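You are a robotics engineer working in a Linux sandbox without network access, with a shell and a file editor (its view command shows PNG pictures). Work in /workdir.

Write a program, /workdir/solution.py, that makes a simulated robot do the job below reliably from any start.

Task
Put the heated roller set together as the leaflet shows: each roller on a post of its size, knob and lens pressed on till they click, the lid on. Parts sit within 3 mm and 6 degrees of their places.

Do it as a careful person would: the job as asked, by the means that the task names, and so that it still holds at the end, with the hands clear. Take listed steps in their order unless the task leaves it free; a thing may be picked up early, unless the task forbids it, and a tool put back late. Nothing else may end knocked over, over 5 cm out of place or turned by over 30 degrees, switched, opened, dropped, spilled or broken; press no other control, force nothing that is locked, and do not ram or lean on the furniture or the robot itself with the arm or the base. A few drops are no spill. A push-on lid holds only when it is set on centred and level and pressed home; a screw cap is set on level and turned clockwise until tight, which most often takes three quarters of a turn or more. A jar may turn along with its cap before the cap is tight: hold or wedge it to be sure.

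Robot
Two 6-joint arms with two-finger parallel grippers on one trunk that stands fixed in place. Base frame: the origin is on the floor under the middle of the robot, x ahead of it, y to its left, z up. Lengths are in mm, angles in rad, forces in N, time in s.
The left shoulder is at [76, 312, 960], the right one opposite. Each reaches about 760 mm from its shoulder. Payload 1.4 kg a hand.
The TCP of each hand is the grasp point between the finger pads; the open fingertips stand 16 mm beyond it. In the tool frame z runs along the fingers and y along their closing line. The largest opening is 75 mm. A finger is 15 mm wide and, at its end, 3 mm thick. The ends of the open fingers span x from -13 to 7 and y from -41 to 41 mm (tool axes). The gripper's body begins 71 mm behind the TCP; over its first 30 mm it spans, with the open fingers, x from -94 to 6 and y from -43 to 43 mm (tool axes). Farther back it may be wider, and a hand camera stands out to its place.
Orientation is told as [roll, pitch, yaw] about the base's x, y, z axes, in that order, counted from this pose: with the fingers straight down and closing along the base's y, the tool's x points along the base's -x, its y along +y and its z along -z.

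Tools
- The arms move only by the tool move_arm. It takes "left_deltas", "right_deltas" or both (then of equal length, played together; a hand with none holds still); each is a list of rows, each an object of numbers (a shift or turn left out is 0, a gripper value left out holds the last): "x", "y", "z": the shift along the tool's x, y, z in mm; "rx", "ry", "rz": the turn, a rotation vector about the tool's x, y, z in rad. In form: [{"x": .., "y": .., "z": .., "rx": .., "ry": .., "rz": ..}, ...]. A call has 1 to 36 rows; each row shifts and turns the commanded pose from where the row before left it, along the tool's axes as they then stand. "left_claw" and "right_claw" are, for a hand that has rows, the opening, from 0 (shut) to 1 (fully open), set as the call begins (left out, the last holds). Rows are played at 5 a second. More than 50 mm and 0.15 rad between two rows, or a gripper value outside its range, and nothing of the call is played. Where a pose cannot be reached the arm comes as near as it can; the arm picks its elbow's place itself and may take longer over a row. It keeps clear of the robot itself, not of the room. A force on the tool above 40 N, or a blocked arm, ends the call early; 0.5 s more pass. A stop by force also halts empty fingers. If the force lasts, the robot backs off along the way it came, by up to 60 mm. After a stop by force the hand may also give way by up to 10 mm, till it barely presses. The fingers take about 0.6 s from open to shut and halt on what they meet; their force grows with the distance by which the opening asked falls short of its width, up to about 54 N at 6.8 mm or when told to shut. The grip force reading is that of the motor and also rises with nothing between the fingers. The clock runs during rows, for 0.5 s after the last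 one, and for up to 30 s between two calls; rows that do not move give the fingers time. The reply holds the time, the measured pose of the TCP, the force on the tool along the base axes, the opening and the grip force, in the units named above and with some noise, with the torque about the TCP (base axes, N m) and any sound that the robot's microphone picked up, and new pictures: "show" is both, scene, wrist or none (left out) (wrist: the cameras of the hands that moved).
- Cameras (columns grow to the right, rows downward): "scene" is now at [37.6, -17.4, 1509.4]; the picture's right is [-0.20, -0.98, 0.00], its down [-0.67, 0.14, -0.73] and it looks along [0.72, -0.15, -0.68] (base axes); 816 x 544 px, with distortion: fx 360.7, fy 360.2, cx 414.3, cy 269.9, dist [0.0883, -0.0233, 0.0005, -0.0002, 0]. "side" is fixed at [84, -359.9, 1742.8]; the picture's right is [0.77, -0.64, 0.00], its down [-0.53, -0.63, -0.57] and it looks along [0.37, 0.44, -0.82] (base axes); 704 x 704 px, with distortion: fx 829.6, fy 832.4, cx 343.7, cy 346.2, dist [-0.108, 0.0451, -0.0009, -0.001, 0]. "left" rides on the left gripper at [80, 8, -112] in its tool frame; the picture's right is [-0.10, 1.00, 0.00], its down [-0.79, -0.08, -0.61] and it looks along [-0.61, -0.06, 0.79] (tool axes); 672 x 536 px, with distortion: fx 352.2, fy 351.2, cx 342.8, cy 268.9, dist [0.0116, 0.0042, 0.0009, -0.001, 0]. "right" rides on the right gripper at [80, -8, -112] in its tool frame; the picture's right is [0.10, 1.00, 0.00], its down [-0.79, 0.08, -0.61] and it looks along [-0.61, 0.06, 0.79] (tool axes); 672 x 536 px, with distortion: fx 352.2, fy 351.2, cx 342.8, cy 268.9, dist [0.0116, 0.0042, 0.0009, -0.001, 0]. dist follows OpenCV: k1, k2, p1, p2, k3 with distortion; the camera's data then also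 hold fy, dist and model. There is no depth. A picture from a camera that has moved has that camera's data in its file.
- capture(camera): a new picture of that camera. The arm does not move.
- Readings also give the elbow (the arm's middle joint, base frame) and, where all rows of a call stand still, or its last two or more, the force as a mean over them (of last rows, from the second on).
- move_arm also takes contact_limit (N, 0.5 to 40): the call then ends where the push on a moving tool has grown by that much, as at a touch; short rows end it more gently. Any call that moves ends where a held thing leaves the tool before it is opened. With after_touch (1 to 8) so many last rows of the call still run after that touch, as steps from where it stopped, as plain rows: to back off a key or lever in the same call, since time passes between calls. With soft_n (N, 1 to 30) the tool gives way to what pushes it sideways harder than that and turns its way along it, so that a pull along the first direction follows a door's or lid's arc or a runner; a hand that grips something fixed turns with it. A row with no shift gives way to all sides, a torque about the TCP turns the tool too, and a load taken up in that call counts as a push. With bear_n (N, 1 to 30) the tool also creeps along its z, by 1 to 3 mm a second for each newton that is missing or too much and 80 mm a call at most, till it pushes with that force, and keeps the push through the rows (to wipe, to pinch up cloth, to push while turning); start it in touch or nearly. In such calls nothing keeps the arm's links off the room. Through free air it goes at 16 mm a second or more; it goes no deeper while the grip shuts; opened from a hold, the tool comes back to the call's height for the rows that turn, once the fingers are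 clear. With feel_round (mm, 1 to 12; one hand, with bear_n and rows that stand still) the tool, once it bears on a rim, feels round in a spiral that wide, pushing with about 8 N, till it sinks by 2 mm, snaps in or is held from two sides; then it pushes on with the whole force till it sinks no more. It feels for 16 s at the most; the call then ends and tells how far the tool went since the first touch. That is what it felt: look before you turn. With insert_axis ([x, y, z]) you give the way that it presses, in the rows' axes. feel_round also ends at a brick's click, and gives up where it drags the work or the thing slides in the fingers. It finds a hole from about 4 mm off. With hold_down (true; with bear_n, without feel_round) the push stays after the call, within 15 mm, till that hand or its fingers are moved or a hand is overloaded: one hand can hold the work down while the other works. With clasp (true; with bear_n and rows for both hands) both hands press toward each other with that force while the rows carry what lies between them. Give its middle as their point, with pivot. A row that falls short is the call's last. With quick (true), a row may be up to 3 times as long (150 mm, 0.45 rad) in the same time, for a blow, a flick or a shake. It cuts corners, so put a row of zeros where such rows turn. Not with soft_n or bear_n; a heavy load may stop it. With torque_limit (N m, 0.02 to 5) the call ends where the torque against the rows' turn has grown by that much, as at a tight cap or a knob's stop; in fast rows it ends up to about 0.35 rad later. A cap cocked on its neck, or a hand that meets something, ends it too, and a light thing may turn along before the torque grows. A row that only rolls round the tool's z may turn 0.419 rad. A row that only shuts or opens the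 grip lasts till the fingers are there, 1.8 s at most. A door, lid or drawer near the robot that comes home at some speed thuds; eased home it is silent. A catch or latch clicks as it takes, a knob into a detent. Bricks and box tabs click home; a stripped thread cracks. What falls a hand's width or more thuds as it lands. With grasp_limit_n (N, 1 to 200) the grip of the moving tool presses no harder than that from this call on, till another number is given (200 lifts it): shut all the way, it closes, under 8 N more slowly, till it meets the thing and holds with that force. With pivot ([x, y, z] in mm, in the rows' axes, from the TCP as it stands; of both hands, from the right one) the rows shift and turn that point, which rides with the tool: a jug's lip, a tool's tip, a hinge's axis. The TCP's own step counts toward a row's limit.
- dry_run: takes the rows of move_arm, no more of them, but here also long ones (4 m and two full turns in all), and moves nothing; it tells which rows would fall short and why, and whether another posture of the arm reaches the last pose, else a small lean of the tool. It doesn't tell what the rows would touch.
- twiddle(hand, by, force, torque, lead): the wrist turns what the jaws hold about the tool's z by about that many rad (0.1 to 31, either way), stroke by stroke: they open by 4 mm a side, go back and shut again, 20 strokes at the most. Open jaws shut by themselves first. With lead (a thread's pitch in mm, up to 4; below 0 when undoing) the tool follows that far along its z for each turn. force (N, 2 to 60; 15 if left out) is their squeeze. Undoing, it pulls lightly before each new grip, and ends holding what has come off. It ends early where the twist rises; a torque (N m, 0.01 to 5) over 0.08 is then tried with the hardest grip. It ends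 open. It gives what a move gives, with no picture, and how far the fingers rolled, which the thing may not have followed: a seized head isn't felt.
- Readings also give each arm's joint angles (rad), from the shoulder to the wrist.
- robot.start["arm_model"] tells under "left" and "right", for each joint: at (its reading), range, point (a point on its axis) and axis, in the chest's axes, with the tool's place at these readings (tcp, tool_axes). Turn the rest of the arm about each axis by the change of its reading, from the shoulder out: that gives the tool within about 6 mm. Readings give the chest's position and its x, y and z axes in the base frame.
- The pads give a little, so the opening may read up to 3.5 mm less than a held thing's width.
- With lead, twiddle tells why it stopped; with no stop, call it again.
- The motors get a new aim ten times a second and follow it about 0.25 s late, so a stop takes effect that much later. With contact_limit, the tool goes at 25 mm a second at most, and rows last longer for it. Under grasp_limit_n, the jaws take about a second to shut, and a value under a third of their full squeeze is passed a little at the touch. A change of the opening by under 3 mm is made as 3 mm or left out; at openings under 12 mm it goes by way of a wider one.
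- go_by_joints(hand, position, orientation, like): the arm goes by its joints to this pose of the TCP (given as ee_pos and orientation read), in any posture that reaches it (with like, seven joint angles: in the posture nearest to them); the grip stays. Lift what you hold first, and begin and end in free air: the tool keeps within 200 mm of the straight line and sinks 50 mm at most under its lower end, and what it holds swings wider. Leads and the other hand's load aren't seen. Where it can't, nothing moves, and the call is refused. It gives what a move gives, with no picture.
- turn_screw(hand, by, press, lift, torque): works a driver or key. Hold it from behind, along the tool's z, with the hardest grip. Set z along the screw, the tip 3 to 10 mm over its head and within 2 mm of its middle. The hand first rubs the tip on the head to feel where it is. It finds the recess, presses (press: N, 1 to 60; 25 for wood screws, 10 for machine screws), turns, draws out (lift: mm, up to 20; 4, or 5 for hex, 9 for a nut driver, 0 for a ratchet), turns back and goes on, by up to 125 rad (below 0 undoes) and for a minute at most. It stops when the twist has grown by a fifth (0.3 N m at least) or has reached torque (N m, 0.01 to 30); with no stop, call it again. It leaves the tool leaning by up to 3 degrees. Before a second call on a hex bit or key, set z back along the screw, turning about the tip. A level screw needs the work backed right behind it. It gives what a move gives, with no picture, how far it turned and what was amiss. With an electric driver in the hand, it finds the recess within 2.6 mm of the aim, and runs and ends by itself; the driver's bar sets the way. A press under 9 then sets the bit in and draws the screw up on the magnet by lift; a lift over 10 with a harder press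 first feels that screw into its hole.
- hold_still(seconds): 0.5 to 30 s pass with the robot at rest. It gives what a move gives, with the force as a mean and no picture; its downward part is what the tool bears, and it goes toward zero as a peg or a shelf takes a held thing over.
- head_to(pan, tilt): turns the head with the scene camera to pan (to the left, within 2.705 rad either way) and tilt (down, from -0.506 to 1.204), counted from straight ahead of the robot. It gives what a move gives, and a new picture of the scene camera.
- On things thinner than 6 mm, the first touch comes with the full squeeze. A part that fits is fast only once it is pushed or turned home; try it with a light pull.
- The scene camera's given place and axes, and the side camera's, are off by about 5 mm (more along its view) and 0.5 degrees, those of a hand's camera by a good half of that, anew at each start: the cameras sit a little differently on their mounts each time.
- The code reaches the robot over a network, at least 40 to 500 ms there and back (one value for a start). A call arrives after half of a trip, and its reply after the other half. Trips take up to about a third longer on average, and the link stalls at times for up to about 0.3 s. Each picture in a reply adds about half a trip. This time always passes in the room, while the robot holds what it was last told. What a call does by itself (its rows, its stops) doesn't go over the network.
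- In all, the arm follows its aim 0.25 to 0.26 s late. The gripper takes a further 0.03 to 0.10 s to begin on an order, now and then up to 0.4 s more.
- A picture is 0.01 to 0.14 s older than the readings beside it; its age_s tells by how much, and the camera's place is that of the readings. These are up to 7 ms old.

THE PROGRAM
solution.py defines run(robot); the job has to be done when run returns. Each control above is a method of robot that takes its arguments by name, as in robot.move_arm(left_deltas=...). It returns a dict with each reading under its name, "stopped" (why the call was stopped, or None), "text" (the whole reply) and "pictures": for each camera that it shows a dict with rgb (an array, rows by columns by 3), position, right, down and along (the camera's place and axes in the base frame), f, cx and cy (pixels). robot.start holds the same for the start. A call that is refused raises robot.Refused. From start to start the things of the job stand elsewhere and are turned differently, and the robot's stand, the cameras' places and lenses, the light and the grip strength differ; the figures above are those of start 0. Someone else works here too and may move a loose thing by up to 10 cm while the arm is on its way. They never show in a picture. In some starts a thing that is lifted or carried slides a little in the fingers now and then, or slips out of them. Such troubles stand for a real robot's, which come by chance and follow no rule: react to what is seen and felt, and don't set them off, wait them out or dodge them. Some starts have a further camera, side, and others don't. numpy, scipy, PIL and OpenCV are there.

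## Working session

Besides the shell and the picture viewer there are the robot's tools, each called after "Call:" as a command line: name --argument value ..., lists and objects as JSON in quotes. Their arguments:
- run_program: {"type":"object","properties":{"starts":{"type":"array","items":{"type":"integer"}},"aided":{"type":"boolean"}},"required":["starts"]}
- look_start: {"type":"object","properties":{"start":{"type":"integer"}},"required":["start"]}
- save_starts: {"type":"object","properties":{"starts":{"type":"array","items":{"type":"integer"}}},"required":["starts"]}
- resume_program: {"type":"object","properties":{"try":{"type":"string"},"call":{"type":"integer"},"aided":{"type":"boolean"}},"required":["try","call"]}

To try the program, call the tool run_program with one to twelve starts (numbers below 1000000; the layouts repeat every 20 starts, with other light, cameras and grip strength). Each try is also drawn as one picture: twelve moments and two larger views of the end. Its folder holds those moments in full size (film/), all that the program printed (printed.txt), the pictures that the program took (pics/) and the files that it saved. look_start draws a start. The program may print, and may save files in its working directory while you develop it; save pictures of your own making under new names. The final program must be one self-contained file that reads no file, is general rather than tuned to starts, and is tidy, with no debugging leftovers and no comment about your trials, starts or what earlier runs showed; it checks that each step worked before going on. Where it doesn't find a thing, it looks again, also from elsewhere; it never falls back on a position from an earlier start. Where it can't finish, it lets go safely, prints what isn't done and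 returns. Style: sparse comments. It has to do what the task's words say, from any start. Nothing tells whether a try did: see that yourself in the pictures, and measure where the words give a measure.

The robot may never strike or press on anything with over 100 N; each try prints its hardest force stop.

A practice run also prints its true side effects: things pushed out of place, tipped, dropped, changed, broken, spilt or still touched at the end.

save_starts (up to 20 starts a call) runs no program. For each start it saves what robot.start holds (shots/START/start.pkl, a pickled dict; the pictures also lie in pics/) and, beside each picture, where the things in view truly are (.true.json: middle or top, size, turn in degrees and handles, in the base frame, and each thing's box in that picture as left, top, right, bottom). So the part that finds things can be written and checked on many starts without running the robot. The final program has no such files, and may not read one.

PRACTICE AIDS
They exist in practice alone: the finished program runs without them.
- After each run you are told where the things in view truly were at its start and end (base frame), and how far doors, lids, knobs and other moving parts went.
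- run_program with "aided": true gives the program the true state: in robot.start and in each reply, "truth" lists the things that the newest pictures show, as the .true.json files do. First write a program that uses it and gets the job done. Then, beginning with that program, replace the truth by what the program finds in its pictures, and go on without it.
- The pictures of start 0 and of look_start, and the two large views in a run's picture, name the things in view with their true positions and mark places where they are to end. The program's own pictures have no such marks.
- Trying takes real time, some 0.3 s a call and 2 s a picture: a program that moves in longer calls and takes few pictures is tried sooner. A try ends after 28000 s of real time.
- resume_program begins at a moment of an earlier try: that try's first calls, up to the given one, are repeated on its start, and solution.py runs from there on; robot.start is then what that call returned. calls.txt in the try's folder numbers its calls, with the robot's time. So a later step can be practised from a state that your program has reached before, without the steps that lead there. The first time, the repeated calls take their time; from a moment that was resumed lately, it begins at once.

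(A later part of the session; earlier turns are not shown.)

```bash
cd /workdir; cat src/f_bench.py
```

```text
class Hand(Arm):
    """An arm with the frames of its tool, camera and fingers as they truly lie."""

    def __init__(self, robot, side, world):
        self.world = world
        self.tool = Frame(world, doubt=spread(5, 3.5))
        self.fingers = [Frame(world, self.tool, solids=finger_shape(way)) for way in (-1, 1)]
        super().__init__(robot, side)
        mount = inv(self.reading) @ camera_pose(robot.start['pictures'][side])
        self.camera = Frame(world, self.tool, mount, spread(2.5, .3))
        self.pieces = [*self.fingers, Frame(world, self.tool, solids=palm_shape())]
        shapes = [piece.solids for piece in self.pieces]
        self.skins = [np.vstack([solid.skin(step) for solid, step in zip(solids, steps)]) for solids, steps in zip(
            [*shapes[:2], shapes[2] + camera_shape(*mount[:3, 3])], [(5, 10, 16), (5, 10, 16), (16, 25, 10, 14)])]
        self.looked, self.load = self.reading, None
        self.outward = np.sign(self.pivots[1][1])
        self.home = pose(self.pivots[1] * (1, 1, 0) + (210, 50 * self.outward, 1010), tool_axes(10 * DEG, 0))

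    def read(self, reply):
        super().read(reply)
        self.tool.base = self.reading
        for finger, way in zip(self.fingers, (-1, 1)):
            finger.T = pose((0, way * self.opening / 2, 0))

    def play(self, *arguments, **options):
        reply = super().play(*arguments, **options)
        if self.load and not self.grips(self.load):
            part, self.load = self.load, None
            self.world.attach(part, None)
            part.known = False
            raise Trouble(f'the {part.name} has slipped out')
        return reply

    def grips(self, part):
        return part.width - 5.5 < self.opening < part.width + 3

    def points(self, opening):
        return np.vstack([skin + (0, way * opening / 2, 0) for skin, way in zip(self.skins, (-1, 1, 0))])

    def aim(self, T):
        """The reading at which the tool truly lies at T."""
        return T @ inv(self.tool.T)

    def drift(self):
        """The farther it has moved since, the less is known of the tool's error."""
        far, angle = apart(self.reading, self.looked)
        play = min(far + 200 * angle + .1, 1)
        self.world.loosen(self.tool, spread(.5 * play + .015 * far + 10 * angle, .15 * play + .002 * far + 1.2 * angle))
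        self.looked = self.reading


class Part(Frame):
    """grip: the height on the part, and how far along the pads it lies. stops: the heights over its seat at
    which it is lined up, to within play; the last lies 5 mm over the edge that it has to pass."""

    def __init__(self, world, name, solids, seat, width, grip, stops, play, clicks=False):
        super().__init__(world, solids=solids, name=name)
        self.seat, self.width, self.grip, self.stops, self.play = seat, width, grip, stops, play
        self.clicks = clicks
        self.known = self.done = False
        self.tries = 0
        corners = np.vstack([solid.corners for solid in solids])
        self.height, self.half = corners[:, 2].max(), abs(corners[:, :2]).max(0)
        self.round = abs(self.half[0] - self.half[1]) < 1
        self.wide = min(width + 22, 75)
        self.skin = np.vstack([solid.skin(max(6, solid.radius / 8)) for solid in solids])


def grid(span, step):
    line = np.arange(-(span // step), span // step + 1) * step
    return np.stack(np.meshgrid(line, line, [0.]), -1).reshape(-1, 3)


class Bench:
    """What stands where, as the cameras tell it."""

    def __init__(self, robot):
        self.robot = robot
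        world = self.world = World()
        self.hands = self.left, self.right = [Hand(robot, side, world) for side in ('left', 'right')]
        self.head = Frame(world, doubt=spread(5, .5))
        self.table = Frame(world)
        self.heater = Frame(world, solids=heater_shape(), name='heater')
        self.heater.known = False
        self.parts = [Part(world, size + ' roller', roller_shape(size), vec(x, SIZES[size][6], DECK),
                           2 * SIZES[size][1], (54, 2), [POST + 5], 2) for size in SIZES for x in POST_ROWS]
        self.parts += [Part(world, 'pin cup', cup_shape(), CUP_RING, 38, (38, 6), [14], 1.4),
                       Part(world, 'lens', lens_shape(), SOCKET, 13.5, (13, 12), [11], .9, True),
                       Part(world, 'knob', knob_shape(), SHAFT, 25.5, (12, 10), [15], 1, True),
                       Part(world, 'lid', lid_shape(), LID_SEAT, 69, (84, 10), [72, RIM + 5], 1.3)]
        self.random = np.random.default_rng(0)

    def unseen(self, view):
        return [piece for hand in self.hands if hand.camera is not view.camera for piece in hand.pieces]

    def take_in(self, view, guess=None):
        """Fits all to a picture. Where that fails, it tries what else may have happened and keeps the better."""
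        world, skip = self.world, self.unseen(view)
        start = world.save()
        world.fit(view, skip)
        share = lambda thing: world.seen.get(thing, (0, 1))[1]
        doubts = [(self.turn_camera, lambda: any(self.rests(thing) for thing in world.missing())),
                  (self.move_heater, lambda: any(self.heater in (thing, thing.parent) for thing in world.missing())),
                  (self.slide_loads, lambda: min(share(hand.load) for hand in self.hands) < .65),
                  (guess, lambda: guess)]
        for change, wanted in doubts:
            if wanted():
                first, found, seen = world.save(), world.found(), world.seen
                world.restore(start)
                change(view)
                changed = world.save()
                world.fit(view, skip)
                if world.found() > found * 1.03 + 7:
                    print('     took', change.__name__, round(found), round(world.found()))  #dev
                    start = changed
                else:
                    world.restore(first)
                    world.seen = seen
        gone, seen = world.missing(), world.seen
        if gone:
            world.restore(start)
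            world.fit(view, skip + gone)
            world.seen = {**seen, **world.seen}

    def scatter(self, view, things, T, doubt):
        """The move, in the axes T, that lays the things' colours best on the picture."""
        edges = Edges(view, things, [thing for thing in self.world.things() if thing not in things], 9).tinted()
        best = np.eye(4)
        for scale, depth in ((2.5, 5), (.6, 3), (.2, 2)) * (len(edges.points) > 5):
            steps = self.random.uniform(-scale, scale, (1200, 6)) * doubt
            moves = np.tile(np.eye(4), (len(steps), 1, 1))
            moves[1:, :3, 3], moves[1:, :3, :3] = steps[1:, :3], Rotation.from_rotvec(steps[1:, 3:]).as_matrix()
            best = best @ moves[view.likeness(edges, T @ best @ moves @ inv(T), depth).argmax()]
        return best

    def turn_camera(self, view):
        frame = view.camera.parent or view.camera
        things = [thing for thing in self.world.things() if self.rests(thing)]
        doubt = np.sqrt(np.diag(self.world.cov)[frame.slot]) + spread(1.5, .5)
        frame.T = frame.T @ inv(self.scatter(view, things, frame.pose, doubt))

    def slide_loads(self, view):
        for hand in self.hands:
            if hand.load:
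                pads = pose(UP * hand.load.grip[1])
                move = self.scatter(view, [hand.load], hand.tool.pose @ pads, spread((5, 0, 5), (0, 6, 0)))
                hand.load.T = pads @ move @ inv(pads) @ hand.load.T
                self.world.loosen(hand.load, spread(2, 3))

    def move_heater(self, view):
        things = [thing for thing in self.world.things() if self.heater in (thing, thing.parent)]
        self.heater.T = self.heater.T @ self.scatter(view, things, self.heater.pose, spread((20, 20, 0), UP * 4))
        self.world.loosen(self.heater, spread((5, 5, 0), UP * 3))

    def rests(self, thing):
        return thing.parent in (self.table, self.heater)

    def find_heater(self, view):
        """Two of its ring marks give a guess at its place and height; the fit tells which guess holds."""
        world, eye = self.world, view.camera.at
        rings = [(size[0], vec(x, size[6], DECK), size[5] - 3) for size in SIZES.values() for x in POST_ROWS]
        rays = {colour: [ray / -ray[2] for ray in view.blobs(colour) if ray[2] < -.1] for colour, _, _ in rings}
        guesses = []
        for (one, a, _), (other, b, _) in itertools.combinations(rings, 2):
            for ra, rb in itertools.product(rays[one], rays[other]):
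                drop = norm(b - a) / (norm(rb - ra) + 1e-9)
                if one != other and 90 < drop < 600:
                    T = upright((0, 0, 0), np.arctan2(*(rb - ra)[1::-1]) - np.arctan2(*(b - a)[1::-1]))
                    guesses.append(shifted(T, eye + drop * ra - place(T, a)))
        if not guesses:
            return False
        guesses, score = np.array(guesses), 0
        around = np.array([turn(UP * k * np.pi / 4)[0] for k in range(8)])
        for colour, middle, radius in rings:
            for kind, r, weight in ((colour, radius, 1), ('white', radius + 10, .25)):
                points = np.einsum('mij,nj->mni', guesses[:, :3, :3], middle + r * around) + guesses[:, None, :3, 3]
                share = view.sample(cv2.GaussianBlur(view.share(kind), (0, 0), 2), view.project(points))
                score = score + weight * np.sqrt(share.mean(1))
        saved, best = world.save(), (.55, None)
        for T in guesses[np.argsort(-score)[:6]]:
            world.put(self.table, None, pose(UP * T[2, 3]), spread(UP * 40, 0))
            world.put(self.heater, self.table, shifted(T, -UP * T[2, 3]), spread((40, 40, 0), UP * 10))
            world.fit(view, self.unseen(view))
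            count, share = world.seen.get(self.heater, (0, 0))
            if count > 40 and share > best[0]:
                best = share, world.save()
            world.restore(saved)
            if best[0] > .8:
                break
        world.restore(best[1] or saved)
        return self.heater.known

    def find(self, part, view):
        """Looks for a part that stands on the table."""
        world, eye = self.world, view.camera.at
        saved, others = world.save(), [thing for thing in world.things() if thing is not part]
        depth = max(2.5, part.half[0] / 10)
        guesses = []
        for ray in (view.blobs(part.solids[0].colour) if part.round else view.blobs('violet', 200)):
            foot = eye + ray * (self.table.at[2] + part.height / 2 - eye[2]) / ray[2] - UP * part.height / 2
            if ray[2] > -.1 or not self.within_reach(foot):
                continue
            shifts = grid(part.height * .7 + 6, depth * 1.2)
            shifts = shifts[self.gap(foot + shifts + UP * 8, others) > part.half[0] - 4]
            moves = np.tile(np.eye(4), (len(shifts), 1, 1))
            moves[:, :3, 3] = shifts
            for yaw in [0] if part.round else np.arange(-90, 90, 7.5) * DEG:
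                world.put(part, self.table, inv(self.table.pose) @ upright(foot, yaw), 0)
                edges = Edges(view, [part], spacing=5 if part.round else 10).tinted()
                if len(moves) and len(edges.points) > 5:
                    score = view.likeness(edges, moves, depth) / max(len(edges.points), .6 * edges.whole[0])
                    guesses.append((score.max(), shifted(part.T, shifts[score.argmax()])))
        best = (.5, None, None)
        for score, T in sorted(guesses, key=lambda guess: -guess[0])[:4]:
            world.restore(saved)
            if score < .2 or best[0] > .8:
                break
            world.put(part, self.table, T, spread((5, 5, .5), 0 if part.round else UP * 6))
            world.fit(view, others)
            count, share = world.seen.get(part, (0, 0))
            share *= min(1, count / (.5 * Edges(view, [part]).tinted().points.shape[0] + 1))
            if count >= 8 and share > best[0]:
                best = share, world.save()
        world.restore(best[1] or saved)
        return best[1] is not None

    def within_reach(self, point):
        return min(norm(point - hand.pivots[1]) for hand in self.hands) < 790

    def gap(self, points, things):
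        """About how far each point is from the nearest of the things."""
        gaps = np.full(len(points), 60.)
        for thing in things:
            local = place(inv(thing.pose), points)
            for solid in thing.solids:
                near = np.linalg.norm(local - solid.middle, axis=1) < solid.radius + 60
                gaps[near] = np.minimum(gaps[near], solid.gap(local[near]))
        return gaps
```

```bash
cd /workdir; cat src/g_moves.py
```

```text
class Mover(Bench):
    """Looking, and moving a hand without touching anything. Poses here are the true ones."""

    def look(self, hand, guess=None):
        reply = hand.play([], 1, show='wrist')
        for each in self.hands:
            each.read(reply)
            each.drift()
        view = View(reply['pictures'][hand.side], hand.camera)
        if self.heater.known:
            self.take_in(view, guess)
            dev_look(self, hand, view, reply)  #dev
        return view

    def sees(self, thing, least=.35):
        count, share = self.world.seen.get(thing, (0, 0))
        return count * share >= 8 and share >= least

    def obstacles(self, but=None):
        return [thing for thing in self.world.things() if self.rests(thing) and thing is not but]

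    def gaps(self, hand, T, opening, but=None):
        """The room between the hand at T and the table, and each thing on it."""
        points = place(T, hand.points(opening))
        return vec(points[:, 2].min() - self.table.at[2] + 3, *[self.gap(points, [thing]).min() for thing in self.obstacles(but)])

    def safe_height(self, hand, goal):
        """How high the tool has to pass on its way to the goal."""
        points = hand.points(hand.opening)
        if hand.load:
            points = np.vstack([points, place(hand.load.T, hand.load.skin)])
        first, height = hand.tool.pose, -np.inf
        boxes = [place(thing.pose, solid.corners) for thing in self.obstacles() for solid in thing.solids]
        boxes = [(box.min(0) - 15, box.max(0) + 15) for box in boxes]
        for share in np.linspace(0, 1, int(apart(first, goal)[0] / 25) + 3):
            T = between(first, goal, share)
            cloud = place(T, points)
            for low, high in boxes:
                over = ((cloud[:, :2] > low[:2]) & (cloud[:, :2] < high[:2])).all(1)
                if over.any():
                    height = max(height, T[2, 3] + high[2] + 3 - cloud[over, 2].min())
        return height

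    def travel(self, hand, goal, **options):
        """Up, across and down."""
        height = self.safe_height(hand, goal)
        ways = [shifted(T, UP * (height - T[2, 3])) for T in (hand.tool.pose, goal) if T[2, 3] < height - 1]
        hand.move(*[hand.aim(T) for T in (*ways, goal)], **options)

    def rise(self, hand, height):
        hand.move(shifted(hand.reading, UP * height), step=10)

    def other(self, hand):
        return self.hands[hand is self.left]

    def park(self, hand):
        if apart(hand.tool.pose, hand.home)[0] > 60:
            self.travel(hand, hand.home)

    def vantage(self, hand, point, distance, slope, aside=0.):
        """The tool's pose from which its camera sees the point, clear of the fingers; None if out of reach."""
        azimuth = hand.bearing(point) + aside
        R = tool_axes(max(62 * DEG - slope, 0), azimuth)
        for far in distance + np.arange(0, 130, 20):
            eye = point - far * vec(np.cos(slope) * np.cos(azimuth), np.cos(slope) * np.sin(azimuth), -np.sin(slope))
            T = pose(eye - R @ hand.camera.T[:3, 3], R)
            if hand.bend(hand.aim(T)) and self.gaps(hand, T, 75).min() > 25 and T[2, 3] > self.table.at[2] + 125:
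                return T

    def lookouts(self, near=None):
        """Hands and poses to look from: first round a point, then all over the bench."""
        if near is not None:
            for slope, aside in ((45, 0), (35, 30), (35, -30)):
                for hand in sorted(self.hands, key=lambda hand: norm(hand.pivots[1] - near)):
                    T = self.vantage(hand, near, 300, slope * DEG, aside * DEG)
                    if T is not None:
                        yield hand, T
        for x, y, lean, azimuth in ((370, 130, 24, -12), (270, 130, 0, -12), (350, 400, 24, 20), (450, 130, 35, -25)):
            for hand in self.hands:
                yield hand, pose((x, y * hand.outward, 1010), tool_axes(lean * DEG, azimuth * DEG * hand.outward))

    def visit(self, hand, T):
        self.park(self.other(hand))
        self.travel(hand, T, **hand.claw(75))
        return self.look(hand)

    def close_in(self, hand, frame, goal, within, twist=None):
        """Brings a frame that rides with the hand to its goal, going by the readings."""
        for _ in range(5):
            miss, angle = goal() - frame.at, twist and twist()
            miss[2] *= abs(miss[2]) > 1.5 * within + .5
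            if max(norm(miss), 90 * abs(angle or 0)) < within:
                break
            hand.nudge(frame.at, miss * min(1, 8 / (norm(miss) + 1e-9)), angle)

    def align(self, hand, eye, frame, goal, within, twist=None):
        """Looks and corrects till a frame that rides with the hand stands over its goal."""
        for left in range(5, -1, -1):
            miss = goal() - frame.at
            print('    align', -miss, twist and round(twist() / DEG, 1))  #dev
            if max(norm(miss[:2]), 90 * abs(twist()) if twist else 0) < within * (1 if left > 2 else 1.7):
                return
            if left:
                self.close_in(hand, frame, goal, within * .8, twist)
                self.look(eye)
        raise Trouble(f'the {hand.side} hand could not be lined up')


LEANS = np.arange(16, 61, 4) * DEG


class Planner(Mover):
    """Chooses the hand for a part and how it leans. A part keeps its lean in the hand from start to end."""

    def hold(self, part, T, lean, azimuth):
        """The tool's pose with the pads round the part, which stands at T."""
        R = tool_axes(lean, azimuth if part.round else azimuth + half_turn(heading(T) - azimuth))
        return pose(place(T, UP * part.grip[0]) - R[:, 2] * part.grip[1], R)

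    def holds(self, hand, part, T, opening):
        """For each lean: what the best hold on the part at T costs, and its azimuth."""
        straight = hand.bearing(T[:3, 3])
        asides = vec(0, 10, -10, 20, -20, 30, -30, 45, -45, 60, -60) * DEG if part.round else [half_turn(heading(T) - straight)]
        table = np.full((len(LEANS), 2), np.inf)
        for row, lean in zip(table, LEANS):
            for aside in asides:
                goal = self.hold(part, T, lean, straight + aside)
                if abs(aside) >= row[0]:
                    break
                bend = min(hand.bend(hand.aim(shifted(goal, UP * z))) for z in (0, 50))
                if not bend:
                    if aside == 0:
                        break
                    continue
                gaps = self.gaps(hand, goal, opening, part)
                cost = abs(aside) + 3 * max(.95 - bend, 0) + .04 * (np.maximum(8 - gaps, 0) ** 2).sum()
                if gaps.min() > 0 and cost < row[0]:
                    row[:] = cost, straight + aside
        table[:, 0] += 2 * (LEANS - 24 * DEG) ** 2
        return table

    def leg(self, here, there):
        """The cost, the lean and the two azimuths of the best way from one place to another."""
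        k = (here[:, 0] + there[:, 0]).argmin()
        return here[k, 0] + there[k, 0], LEANS[k], here[k, 1], there[k, 1]

    def spots(self, part, *hands):
        """Free places on the table, between those where things have stood; the handiest first."""
        hull = ConvexHull(self.footprints)
        points = grid(400, 15) + (*self.footprints.mean(0), self.table.at[2])
        points = points[(points[:, :2] @ hull.equations[:, :2].T + hull.equations[:, 2]).max(1) < -12]
        foot = part.skin[part.skin[:, 2] < 3] + UP * 10
        for point in sorted(points, key=lambda point: sum(norm(point - hand.pivots[1]) ** 2 for hand in hands)):
            T = upright(point, np.mean([hand.bearing(point) for hand in (hands[0], *hands)]))
            if self.gap(place(T, foot), self.obstacles(part)).min() > (35 if part.round else 15):
                yield T

    def plan(self, part):
        """The hand, its lean, its azimuths, and the spot if the part has to be passed on by way of the table."""
        seat = self.heater.pose @ pose(part.seat)
        here = {hand: self.holds(hand, part, part.pose, part.wide) for hand in self.hands}
        there = {hand: self.holds(hand, part, seat, min(part.width + 7, 75)) for hand in self.hands}
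        best = min(((*self.leg(here[hand], there[hand]), hand, None) for hand in self.hands), key=lambda way: way[0])
        taker = min(self.hands, key=lambda hand: there[hand][:, 0].min())
        giver, extra = min(self.hands, key=lambda hand: here[hand][:, 0].min()), 2.5
        if best[0] > there[taker][:, 0].min() + here[giver][:, 0].min() + extra:
            for spot in itertools.islice(self.spots(part, taker, giver), 0, 18, 3):
                first = self.leg(here[giver], self.holds(giver, part, spot, part.wide))
                cost = first[0] + self.leg(self.holds(taker, part, spot, part.wide), there[taker])[0] + extra
                if cost < best[0]:
                    best = cost, *first[1:], giver, spot
        if best[0] == np.inf:
            raise Trouble(f'no hand can take the {part.name} to its place')
        print('plan', part.name, best[4].side, round(best[0], 1), vec(*best[1:4]) / DEG, best[5] is not None and (best[5][:3, 3], round(heading(best[5]) / DEG)))  #dev
        return best[1:]
```

```bash
cd /workdir; cat src/h_job.py src/z_dev.py
```

```text
class Job(Planner):
    def survey(self):
        """Finds the heater and the parts, and lets each hand see how it truly lies."""
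        for count, (hand, T) in enumerate(self.lookouts(), 1):
            view = self.visit(hand, T)
            if self.heater.known or self.find_heater(view):
                for part in self.parts:
                    part.known or self.find(part, view)
                if count >= 2 and all(part.known for part in self.parts):
                    break
        if not self.heater.known:
            raise Trouble('the heater was not found')
        self.footprints = np.vstack([place(thing.pose, thing.solids[0].corners) for thing in self.obstacles()])[:, :2]
        print('found', [(part.name[:3], part.at.round().tolist()) for part in self.parts if part.known], self.heater.at)  #dev

    def search(self, part):
        """Looks for a part from one place after another, in its seat and on the table."""
        near = part.at * (1, 1, 0) + UP * self.table.at[2]
        for hand, T in self.lookouts(near + UP * 30 if self.within_reach(near) else None):
            view = self.visit(hand, T)
            if self.find_seated(part, view) or self.find(part, view):
                return
        raise Trouble(f'the {part.name} was not found')

    def find_seated(self, part, view):
        saved = self.world.save()
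        self.world.put(part, self.heater, pose(part.seat), spread(1, 1.5))
        self.world.fit(view, self.unseen(view))
        if self.sees(part, .6):
            part.done = not part.clicks and self.seated(part)
            return True
        self.world.restore(saved)
        return False

    def confirm(self, part, view, planned):
        """Makes sure that a part still stands where the plan has it."""
        if not self.sees(part):
            part.known = False
            self.find(part, view)
        if not part.known or apart(part.pose, planned)[0] > 15:
            raise Trouble(f'the {part.name} is not where it was')

    def pick(self, hand, part, lean, azimuth):
        planned = part.pose
        goal = lambda z=0: shifted(self.hold(part, part.pose, lean, azimuth), UP * z)
        twist = None if part.round else lambda: half_turn(heading(part.pose) - np.arctan2(-hand.tool.pose[0, 1], hand.tool.pose[1, 1]))
        over = part.height - part.grip[0] + 24 - part.grip[1]
        self.park(self.other(hand))
        self.travel(hand, goal(over + 22), **hand.claw(part.wide))
        self.confirm(part, self.look(hand), planned)
        hand.move(hand.aim(goal(over)), step=10)
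        self.confirm(part, self.look(hand), planned)
        self.align(hand, hand, hand.tool, lambda: goal(over)[:3, 3], min((part.wide - part.width) / 2.5 + .1, 6), twist)
        hand.move(hand.aim(goal()), step=8)
        self.close_in(hand, hand.tool, lambda: goal()[:3, 3], min(.8 + part.height / 40, 2), twist)
        print('    grasp miss', hand.tool.at - goal()[:3, 3])  #dev
        hand.grip(0)
        print('    opening', hand.opening)  #dev
        if not hand.grips(part):
            hand.grip(part.wide)
            raise Trouble(f'the {part.name} is not in the grip')
        self.world.loosen(part, spread((1.2, 1.2, .3), 1))
        self.look(hand)
        self.world.attach(part, hand.tool)
        self.world.loosen(part, spread(.3, .5))
        hand.load = part

    def carry_pose(self, hand, T, azimuth):
        """The tool's pose at which its load stands upright at T."""
        part = hand.load
        R = swing(part.pose[:3, 2], UP) @ hand.tool.pose[:3, :3]
        R = turn(UP * (azimuth - np.arctan2(-R[0, 1], R[1, 1]))) @ R
        if not part.round:
            R = turn(UP * half_turn(heading(T) - heading(R @ part.T[:3, :3]))) @ R
        return pose(T[:3, 3] - R @ part.T[:3, 3], R)

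    def touch_down(self, hand, T, azimuth):
        """Gives how far over T the load has come to rest."""
        hand.move(hand.aim(self.carry_pose(hand, shifted(T, -4 * UP), azimuth)), step=6, learn=False)
        hand.bear(5)
        print('    down', hand.load.at - T[:3, 3], hand.load.pose[:2, 2] * 57, hand.force)  #dev
        return hand.load.at[2] - T[2, 3]

    def insert(self, hand, eye, azimuth):
        """Lines the load up at each stop and lowers it into its seat; anew if it comes to rest on an edge."""
        part, stops = hand.load, hand.load.stops
        twist = None if part.round else lambda: half_turn(heading(self.heater.pose) - heading(part.pose))
        for ahead in (0, 1.5, -1.5, 0, 3, -3):
            ahead *= part.round * vec(np.cos(azimuth), np.sin(azimuth), 0)
            at = lambda z: shifted(self.heater.pose @ pose(part.seat), ahead + UP * z)
            for z in stops:
                hand.move(hand.aim(self.carry_pose(hand, at(z), azimuth)), step=8)
                self.close_in(hand, part, lambda: at(z)[:3, 3], 2.5, twist)
                self.look(eye)
                self.align(hand, eye, part, lambda: at(z)[:3, 3], part.play, twist)
                hand.nudge(part.at, at(z - 8)[:3, 3] - part.at, twist and twist())
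            stops = stops[-1:]
            if self.touch_down(hand, at(0), azimuth) < stops[0] - 6.5:
                if part.round:
                    return
                self.look(eye)
                if self.seated(part, 1.7):
                    return
            hand.bear(0)
        raise Trouble(f'the {part.name} does not go in')

    def watch(self, eye, point):
        """The lid blinds the hand that holds it, so the other one looks on."""
        for aside in (10, 0, -10):
            T = self.vantage(eye, point + UP * 15, 380, 27 * DEG, aside * DEG * -eye.outward)
            if T is not None:
                return self.travel(eye, T, **eye.claw(75))
        raise Trouble('the heater cannot be watched')

    def open_up(self, hand, part):
        """Takes the push off, and opens the fingers as far as there is room."""
        hand.bear(0)
        hand.load = None
        openings = np.linspace(part.wide, min(part.width + 7, 75), 4)
        hand.grip(next((o for o in openings if self.gaps(hand, hand.tool.pose, o, part).min() > 2), openings[-1]))

    def press(self, hand, part):
        """A part that the fingers hold askew clicks only once they let go of it."""
        for force in (22, 28, 34):
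            if not hand.snapped:
                hand.grip(0)
                hand.bear(force)
                print('    press', force, hand.force, hand.snapped)  #dev
                self.open_up(hand, part)

    def seated(self, part, within=2.4):
        """The seats of the round parts leave them no room to lie aside, so only the lid has to be centred."""
        T = inv(self.heater.pose) @ part.pose
        off = T[:3, 3] - part.seat
        print('    seated?', off, T[:2, 2] * 57, round(half_turn(heading(T)) / DEG, 1), self.world.seen.get(part))  #dev
        centred = norm(off[:2]) < 4 if part.round else norm(off[:2]) < within and abs(half_turn(heading(T))) < 3 * DEG
        return centred and abs(off[2]) < 2.7 and T[2, 2] > np.cos(5 * DEG)

    def pass_on(self, hand, part, spot, azimuth):
        """Puts the load down on the table."""
        world = self.world
        on_table = lambda: upright((*spot[:2, 3], self.table.at[2]), heading(spot))
        self.travel(hand, self.carry_pose(hand, shifted(on_table(), UP * 18), azimuth))
        self.look(hand)
        self.touch_down(hand, on_table(), azimuth)
        self.open_up(hand, part)
        world.attach(part, self.table)
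        world.loosen(part, spread(1, 3))
        world.tell(part, self.table, upright(part.T[:3, 3] * (1, 1, 0), heading(part.T)), spread((99, 99, .3), (.1, .1, 99)))
        self.rise(hand, 40)
        self.look(hand)

    def fit_in(self, hand, part, azimuth):
        world, eye = self.world, hand
        seat = self.heater.pose @ pose(part.seat)
        self.travel(hand, self.carry_pose(hand, shifted(seat, UP * (part.stops[0] + 16)), azimuth))
        if not part.round:
            eye = self.other(hand)
            self.watch(eye, seat[:3, 3])
        self.look(eye)
        hand.snapped = False
        self.insert(hand, eye, azimuth)
        if part.clicks:
            self.press(hand, part)
        if hand.load:
            self.open_up(hand, part)
        world.attach(part, self.heater)
        world.loosen(part, spread(1.5, 2))
        world.loosen(self.heater, spread((.7, .7, 0), UP * .3))
        self.rise(hand, 40)

        def dropped_home(view):
            world.put(part, self.heater, pose(part.seat), spread(1, 1.5))

        self.look(eye, dropped_home)
        part.done = hand.snapped if part.clicks else self.sees(part, .6) and self.seated(part)
        part.known = part.done or self.sees(part, .6)

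    def advance(self, part):
        """One step towards having the part in its place."""
        if not part.known:
            self.search(part)
            if part.done:
                return
        lean, here, there, hand, spot = self.plan(part)
        self.pick(hand, part, lean, here)
        if spot is None:
            self.fit_in(hand, part, there)
        else:
            self.pass_on(hand, part, spot, there)

    def free_hands(self):
        """Puts down what a hand still holds, and lifts the hands clear."""
        for hand in self.hands:
            if hand.load:
                part = hand.load
                for spot in itertools.islice(self.spots(part, hand), 1):
                    self.pass_on(hand, part, spot, heading(spot))
            elif self.table.at[2] and self.gaps(hand, hand.tool.pose, hand.opening).min() < 15:
                self.rise(hand, 45)

    def assemble(self):
        self.survey()
        for part in self.parts:
            while not part.done:
                part.tries += 1
                if part.tries > 6:
                    raise Trouble(f'the {part.name} could not be put in its place')
                try:
                    self.advance(part)
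                except Trouble as trouble:
                    print(f'Trying again: {trouble}.')
                    self.free_hands()


def run(robot):
    job = Job(robot)
    try:
        job.assemble()
    except (Trouble, robot.Refused) as trouble:
        print(f'Stopped: {trouble}.')
    try:
        job.free_hands()
        for hand in job.hands:
            job.park(hand)
    except (Trouble, robot.Refused) as trouble:
        print(f'The hands could not be cleared: {trouble}.')
    left = [part.name for part in job.parts if not part.done]
    print('Not done: ' + ', '.join(left) + '.' if left else 'The roller set is put together.')




import pickle as _pk, time as _tm, traceback as _tb, builtins as _bi
_out = open('log.txt', 'w')
def print(*a):
    _bi.print(*a, file=_out, flush=True)
    if not str(a[0]).startswith(('  ', 'plan', 'found')): _bi.print(*a)
class _Log:
    def __init__(s, robot):
        s._r = robot; s.start = robot.start; s.Refused = robot.Refused; s.calls = []; s.truth = {}
        s._f = open('calls.pkl', 'wb'); s._put(('start', {}, robot.start))
    def _put(s, x):
        r = dict(x[2]); pics = {}
        for k, p in r.get('pictures', {}).items():
            pics[k] = dict(p, rgb=cv2.imencode('.png', p['rgb'])[1])
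        r['pictures'] = pics; _pk.dump((x[0], x[1], r), s._f); s._f.flush()
    def __getattr__(s, n):
        def f(**k):
            r = getattr(s._r, n)(**k); s.calls.append(n); s._put((n, k, r)); s.last = r
            if r.get('stopped'): print('   #%d STOPPED' % len(s.calls), r['stopped'][:150])
            if r.get('heard'): print('   #%d heard' % len(s.calls), r['heard'])
            return r
        return f
_run = run
def run(robot):
    np.set_printoptions(precision=1, suppress=True, linewidth=200)
    t = _tm.time(); r = _Log(robot)
    try: _run(r)
    except Exception: print(_tb.format_exc())
    print('calls', len(r.calls), 'clock', r.last['clock'], 'real', round(_tm.time() - t), 'cpu', round(_tm.process_time()))


def dev_look(B,H,v,reply):
    n=len(B.robot.calls);rgb=reply['pictures'][H.side if H else 'scene']['rgb']
    im=np.ascontiguousarray(rgb[:,:,::-1]);im=cv2.resize(im,None,fx=1.5,fy=1.5,interpolation=cv2.INTER_CUBIC)
    sk=B.unseen(v);e=Edges(v,[t for t in B.world.things() if t not in sk],sk)
    if len(e.points):
        o,s=v.seek(e,np.full(len(e.points),2.5))
        for u,oo,ss in zip(e.pixels,o,s):cv2.circle(im,tuple(((u+.5)*1.5-.5).round().astype(int).tolist()),1,(0,255,0) if ss>.1 and abs(oo)<1.2 else (0,0,255),-1)
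    cv2.imwrite('o%03d.jpg'%n,im)
    F=B.world.frames
    with open('states.pkl','ab') as f:_pk.dump((n,H.side if H else 'scene',[(fr.name,fr.known,fr.pose,F.index(fr.parent) if fr.parent else -1,fr.T,fr.base) for fr in F],B.world.cov.astype('f4'),[h.load and F.index(h.load) for h in B.hands]),f)
    tr='';T=reply.get('truth') or []
    he=[t for t in T if 'heater' in t['name']]
    if he:B.robot.truth['h']=he[0]
    he=B.robot.truth.get('h')
    for h in B.hands:
        c=[t for t in T if h.load and h.load.name.split()[-1]==t['name'].split()[-1]]
        if c and he:
            p=place(inv(B.heater.pose)@h.load.pose,UP*h.load.height/2);p=place(upright(vec(*he['centre'][:2],748),half_turn((he['yaw']+90)*DEG)),p)
            t=min(c,key=lambda t:norm(p-t['centre']));tr=f" | err {p-t['centre']} tilt {t['tilt']}/{np.arccos(min(1,h.load.pose[2,2]))/DEG:.1f}"
    print('    look #%d'%n,H.side[0] if H else 's',H.tool.T[:3,3] if H else '',rotvec(H.tool.T[:3,:3])/DEG if H else '',' '.join(f'{t.name[:3]}:{c}/{s:.1f}' for t,(c,s) in B.world.seen.items() if t.name)+tr)
```

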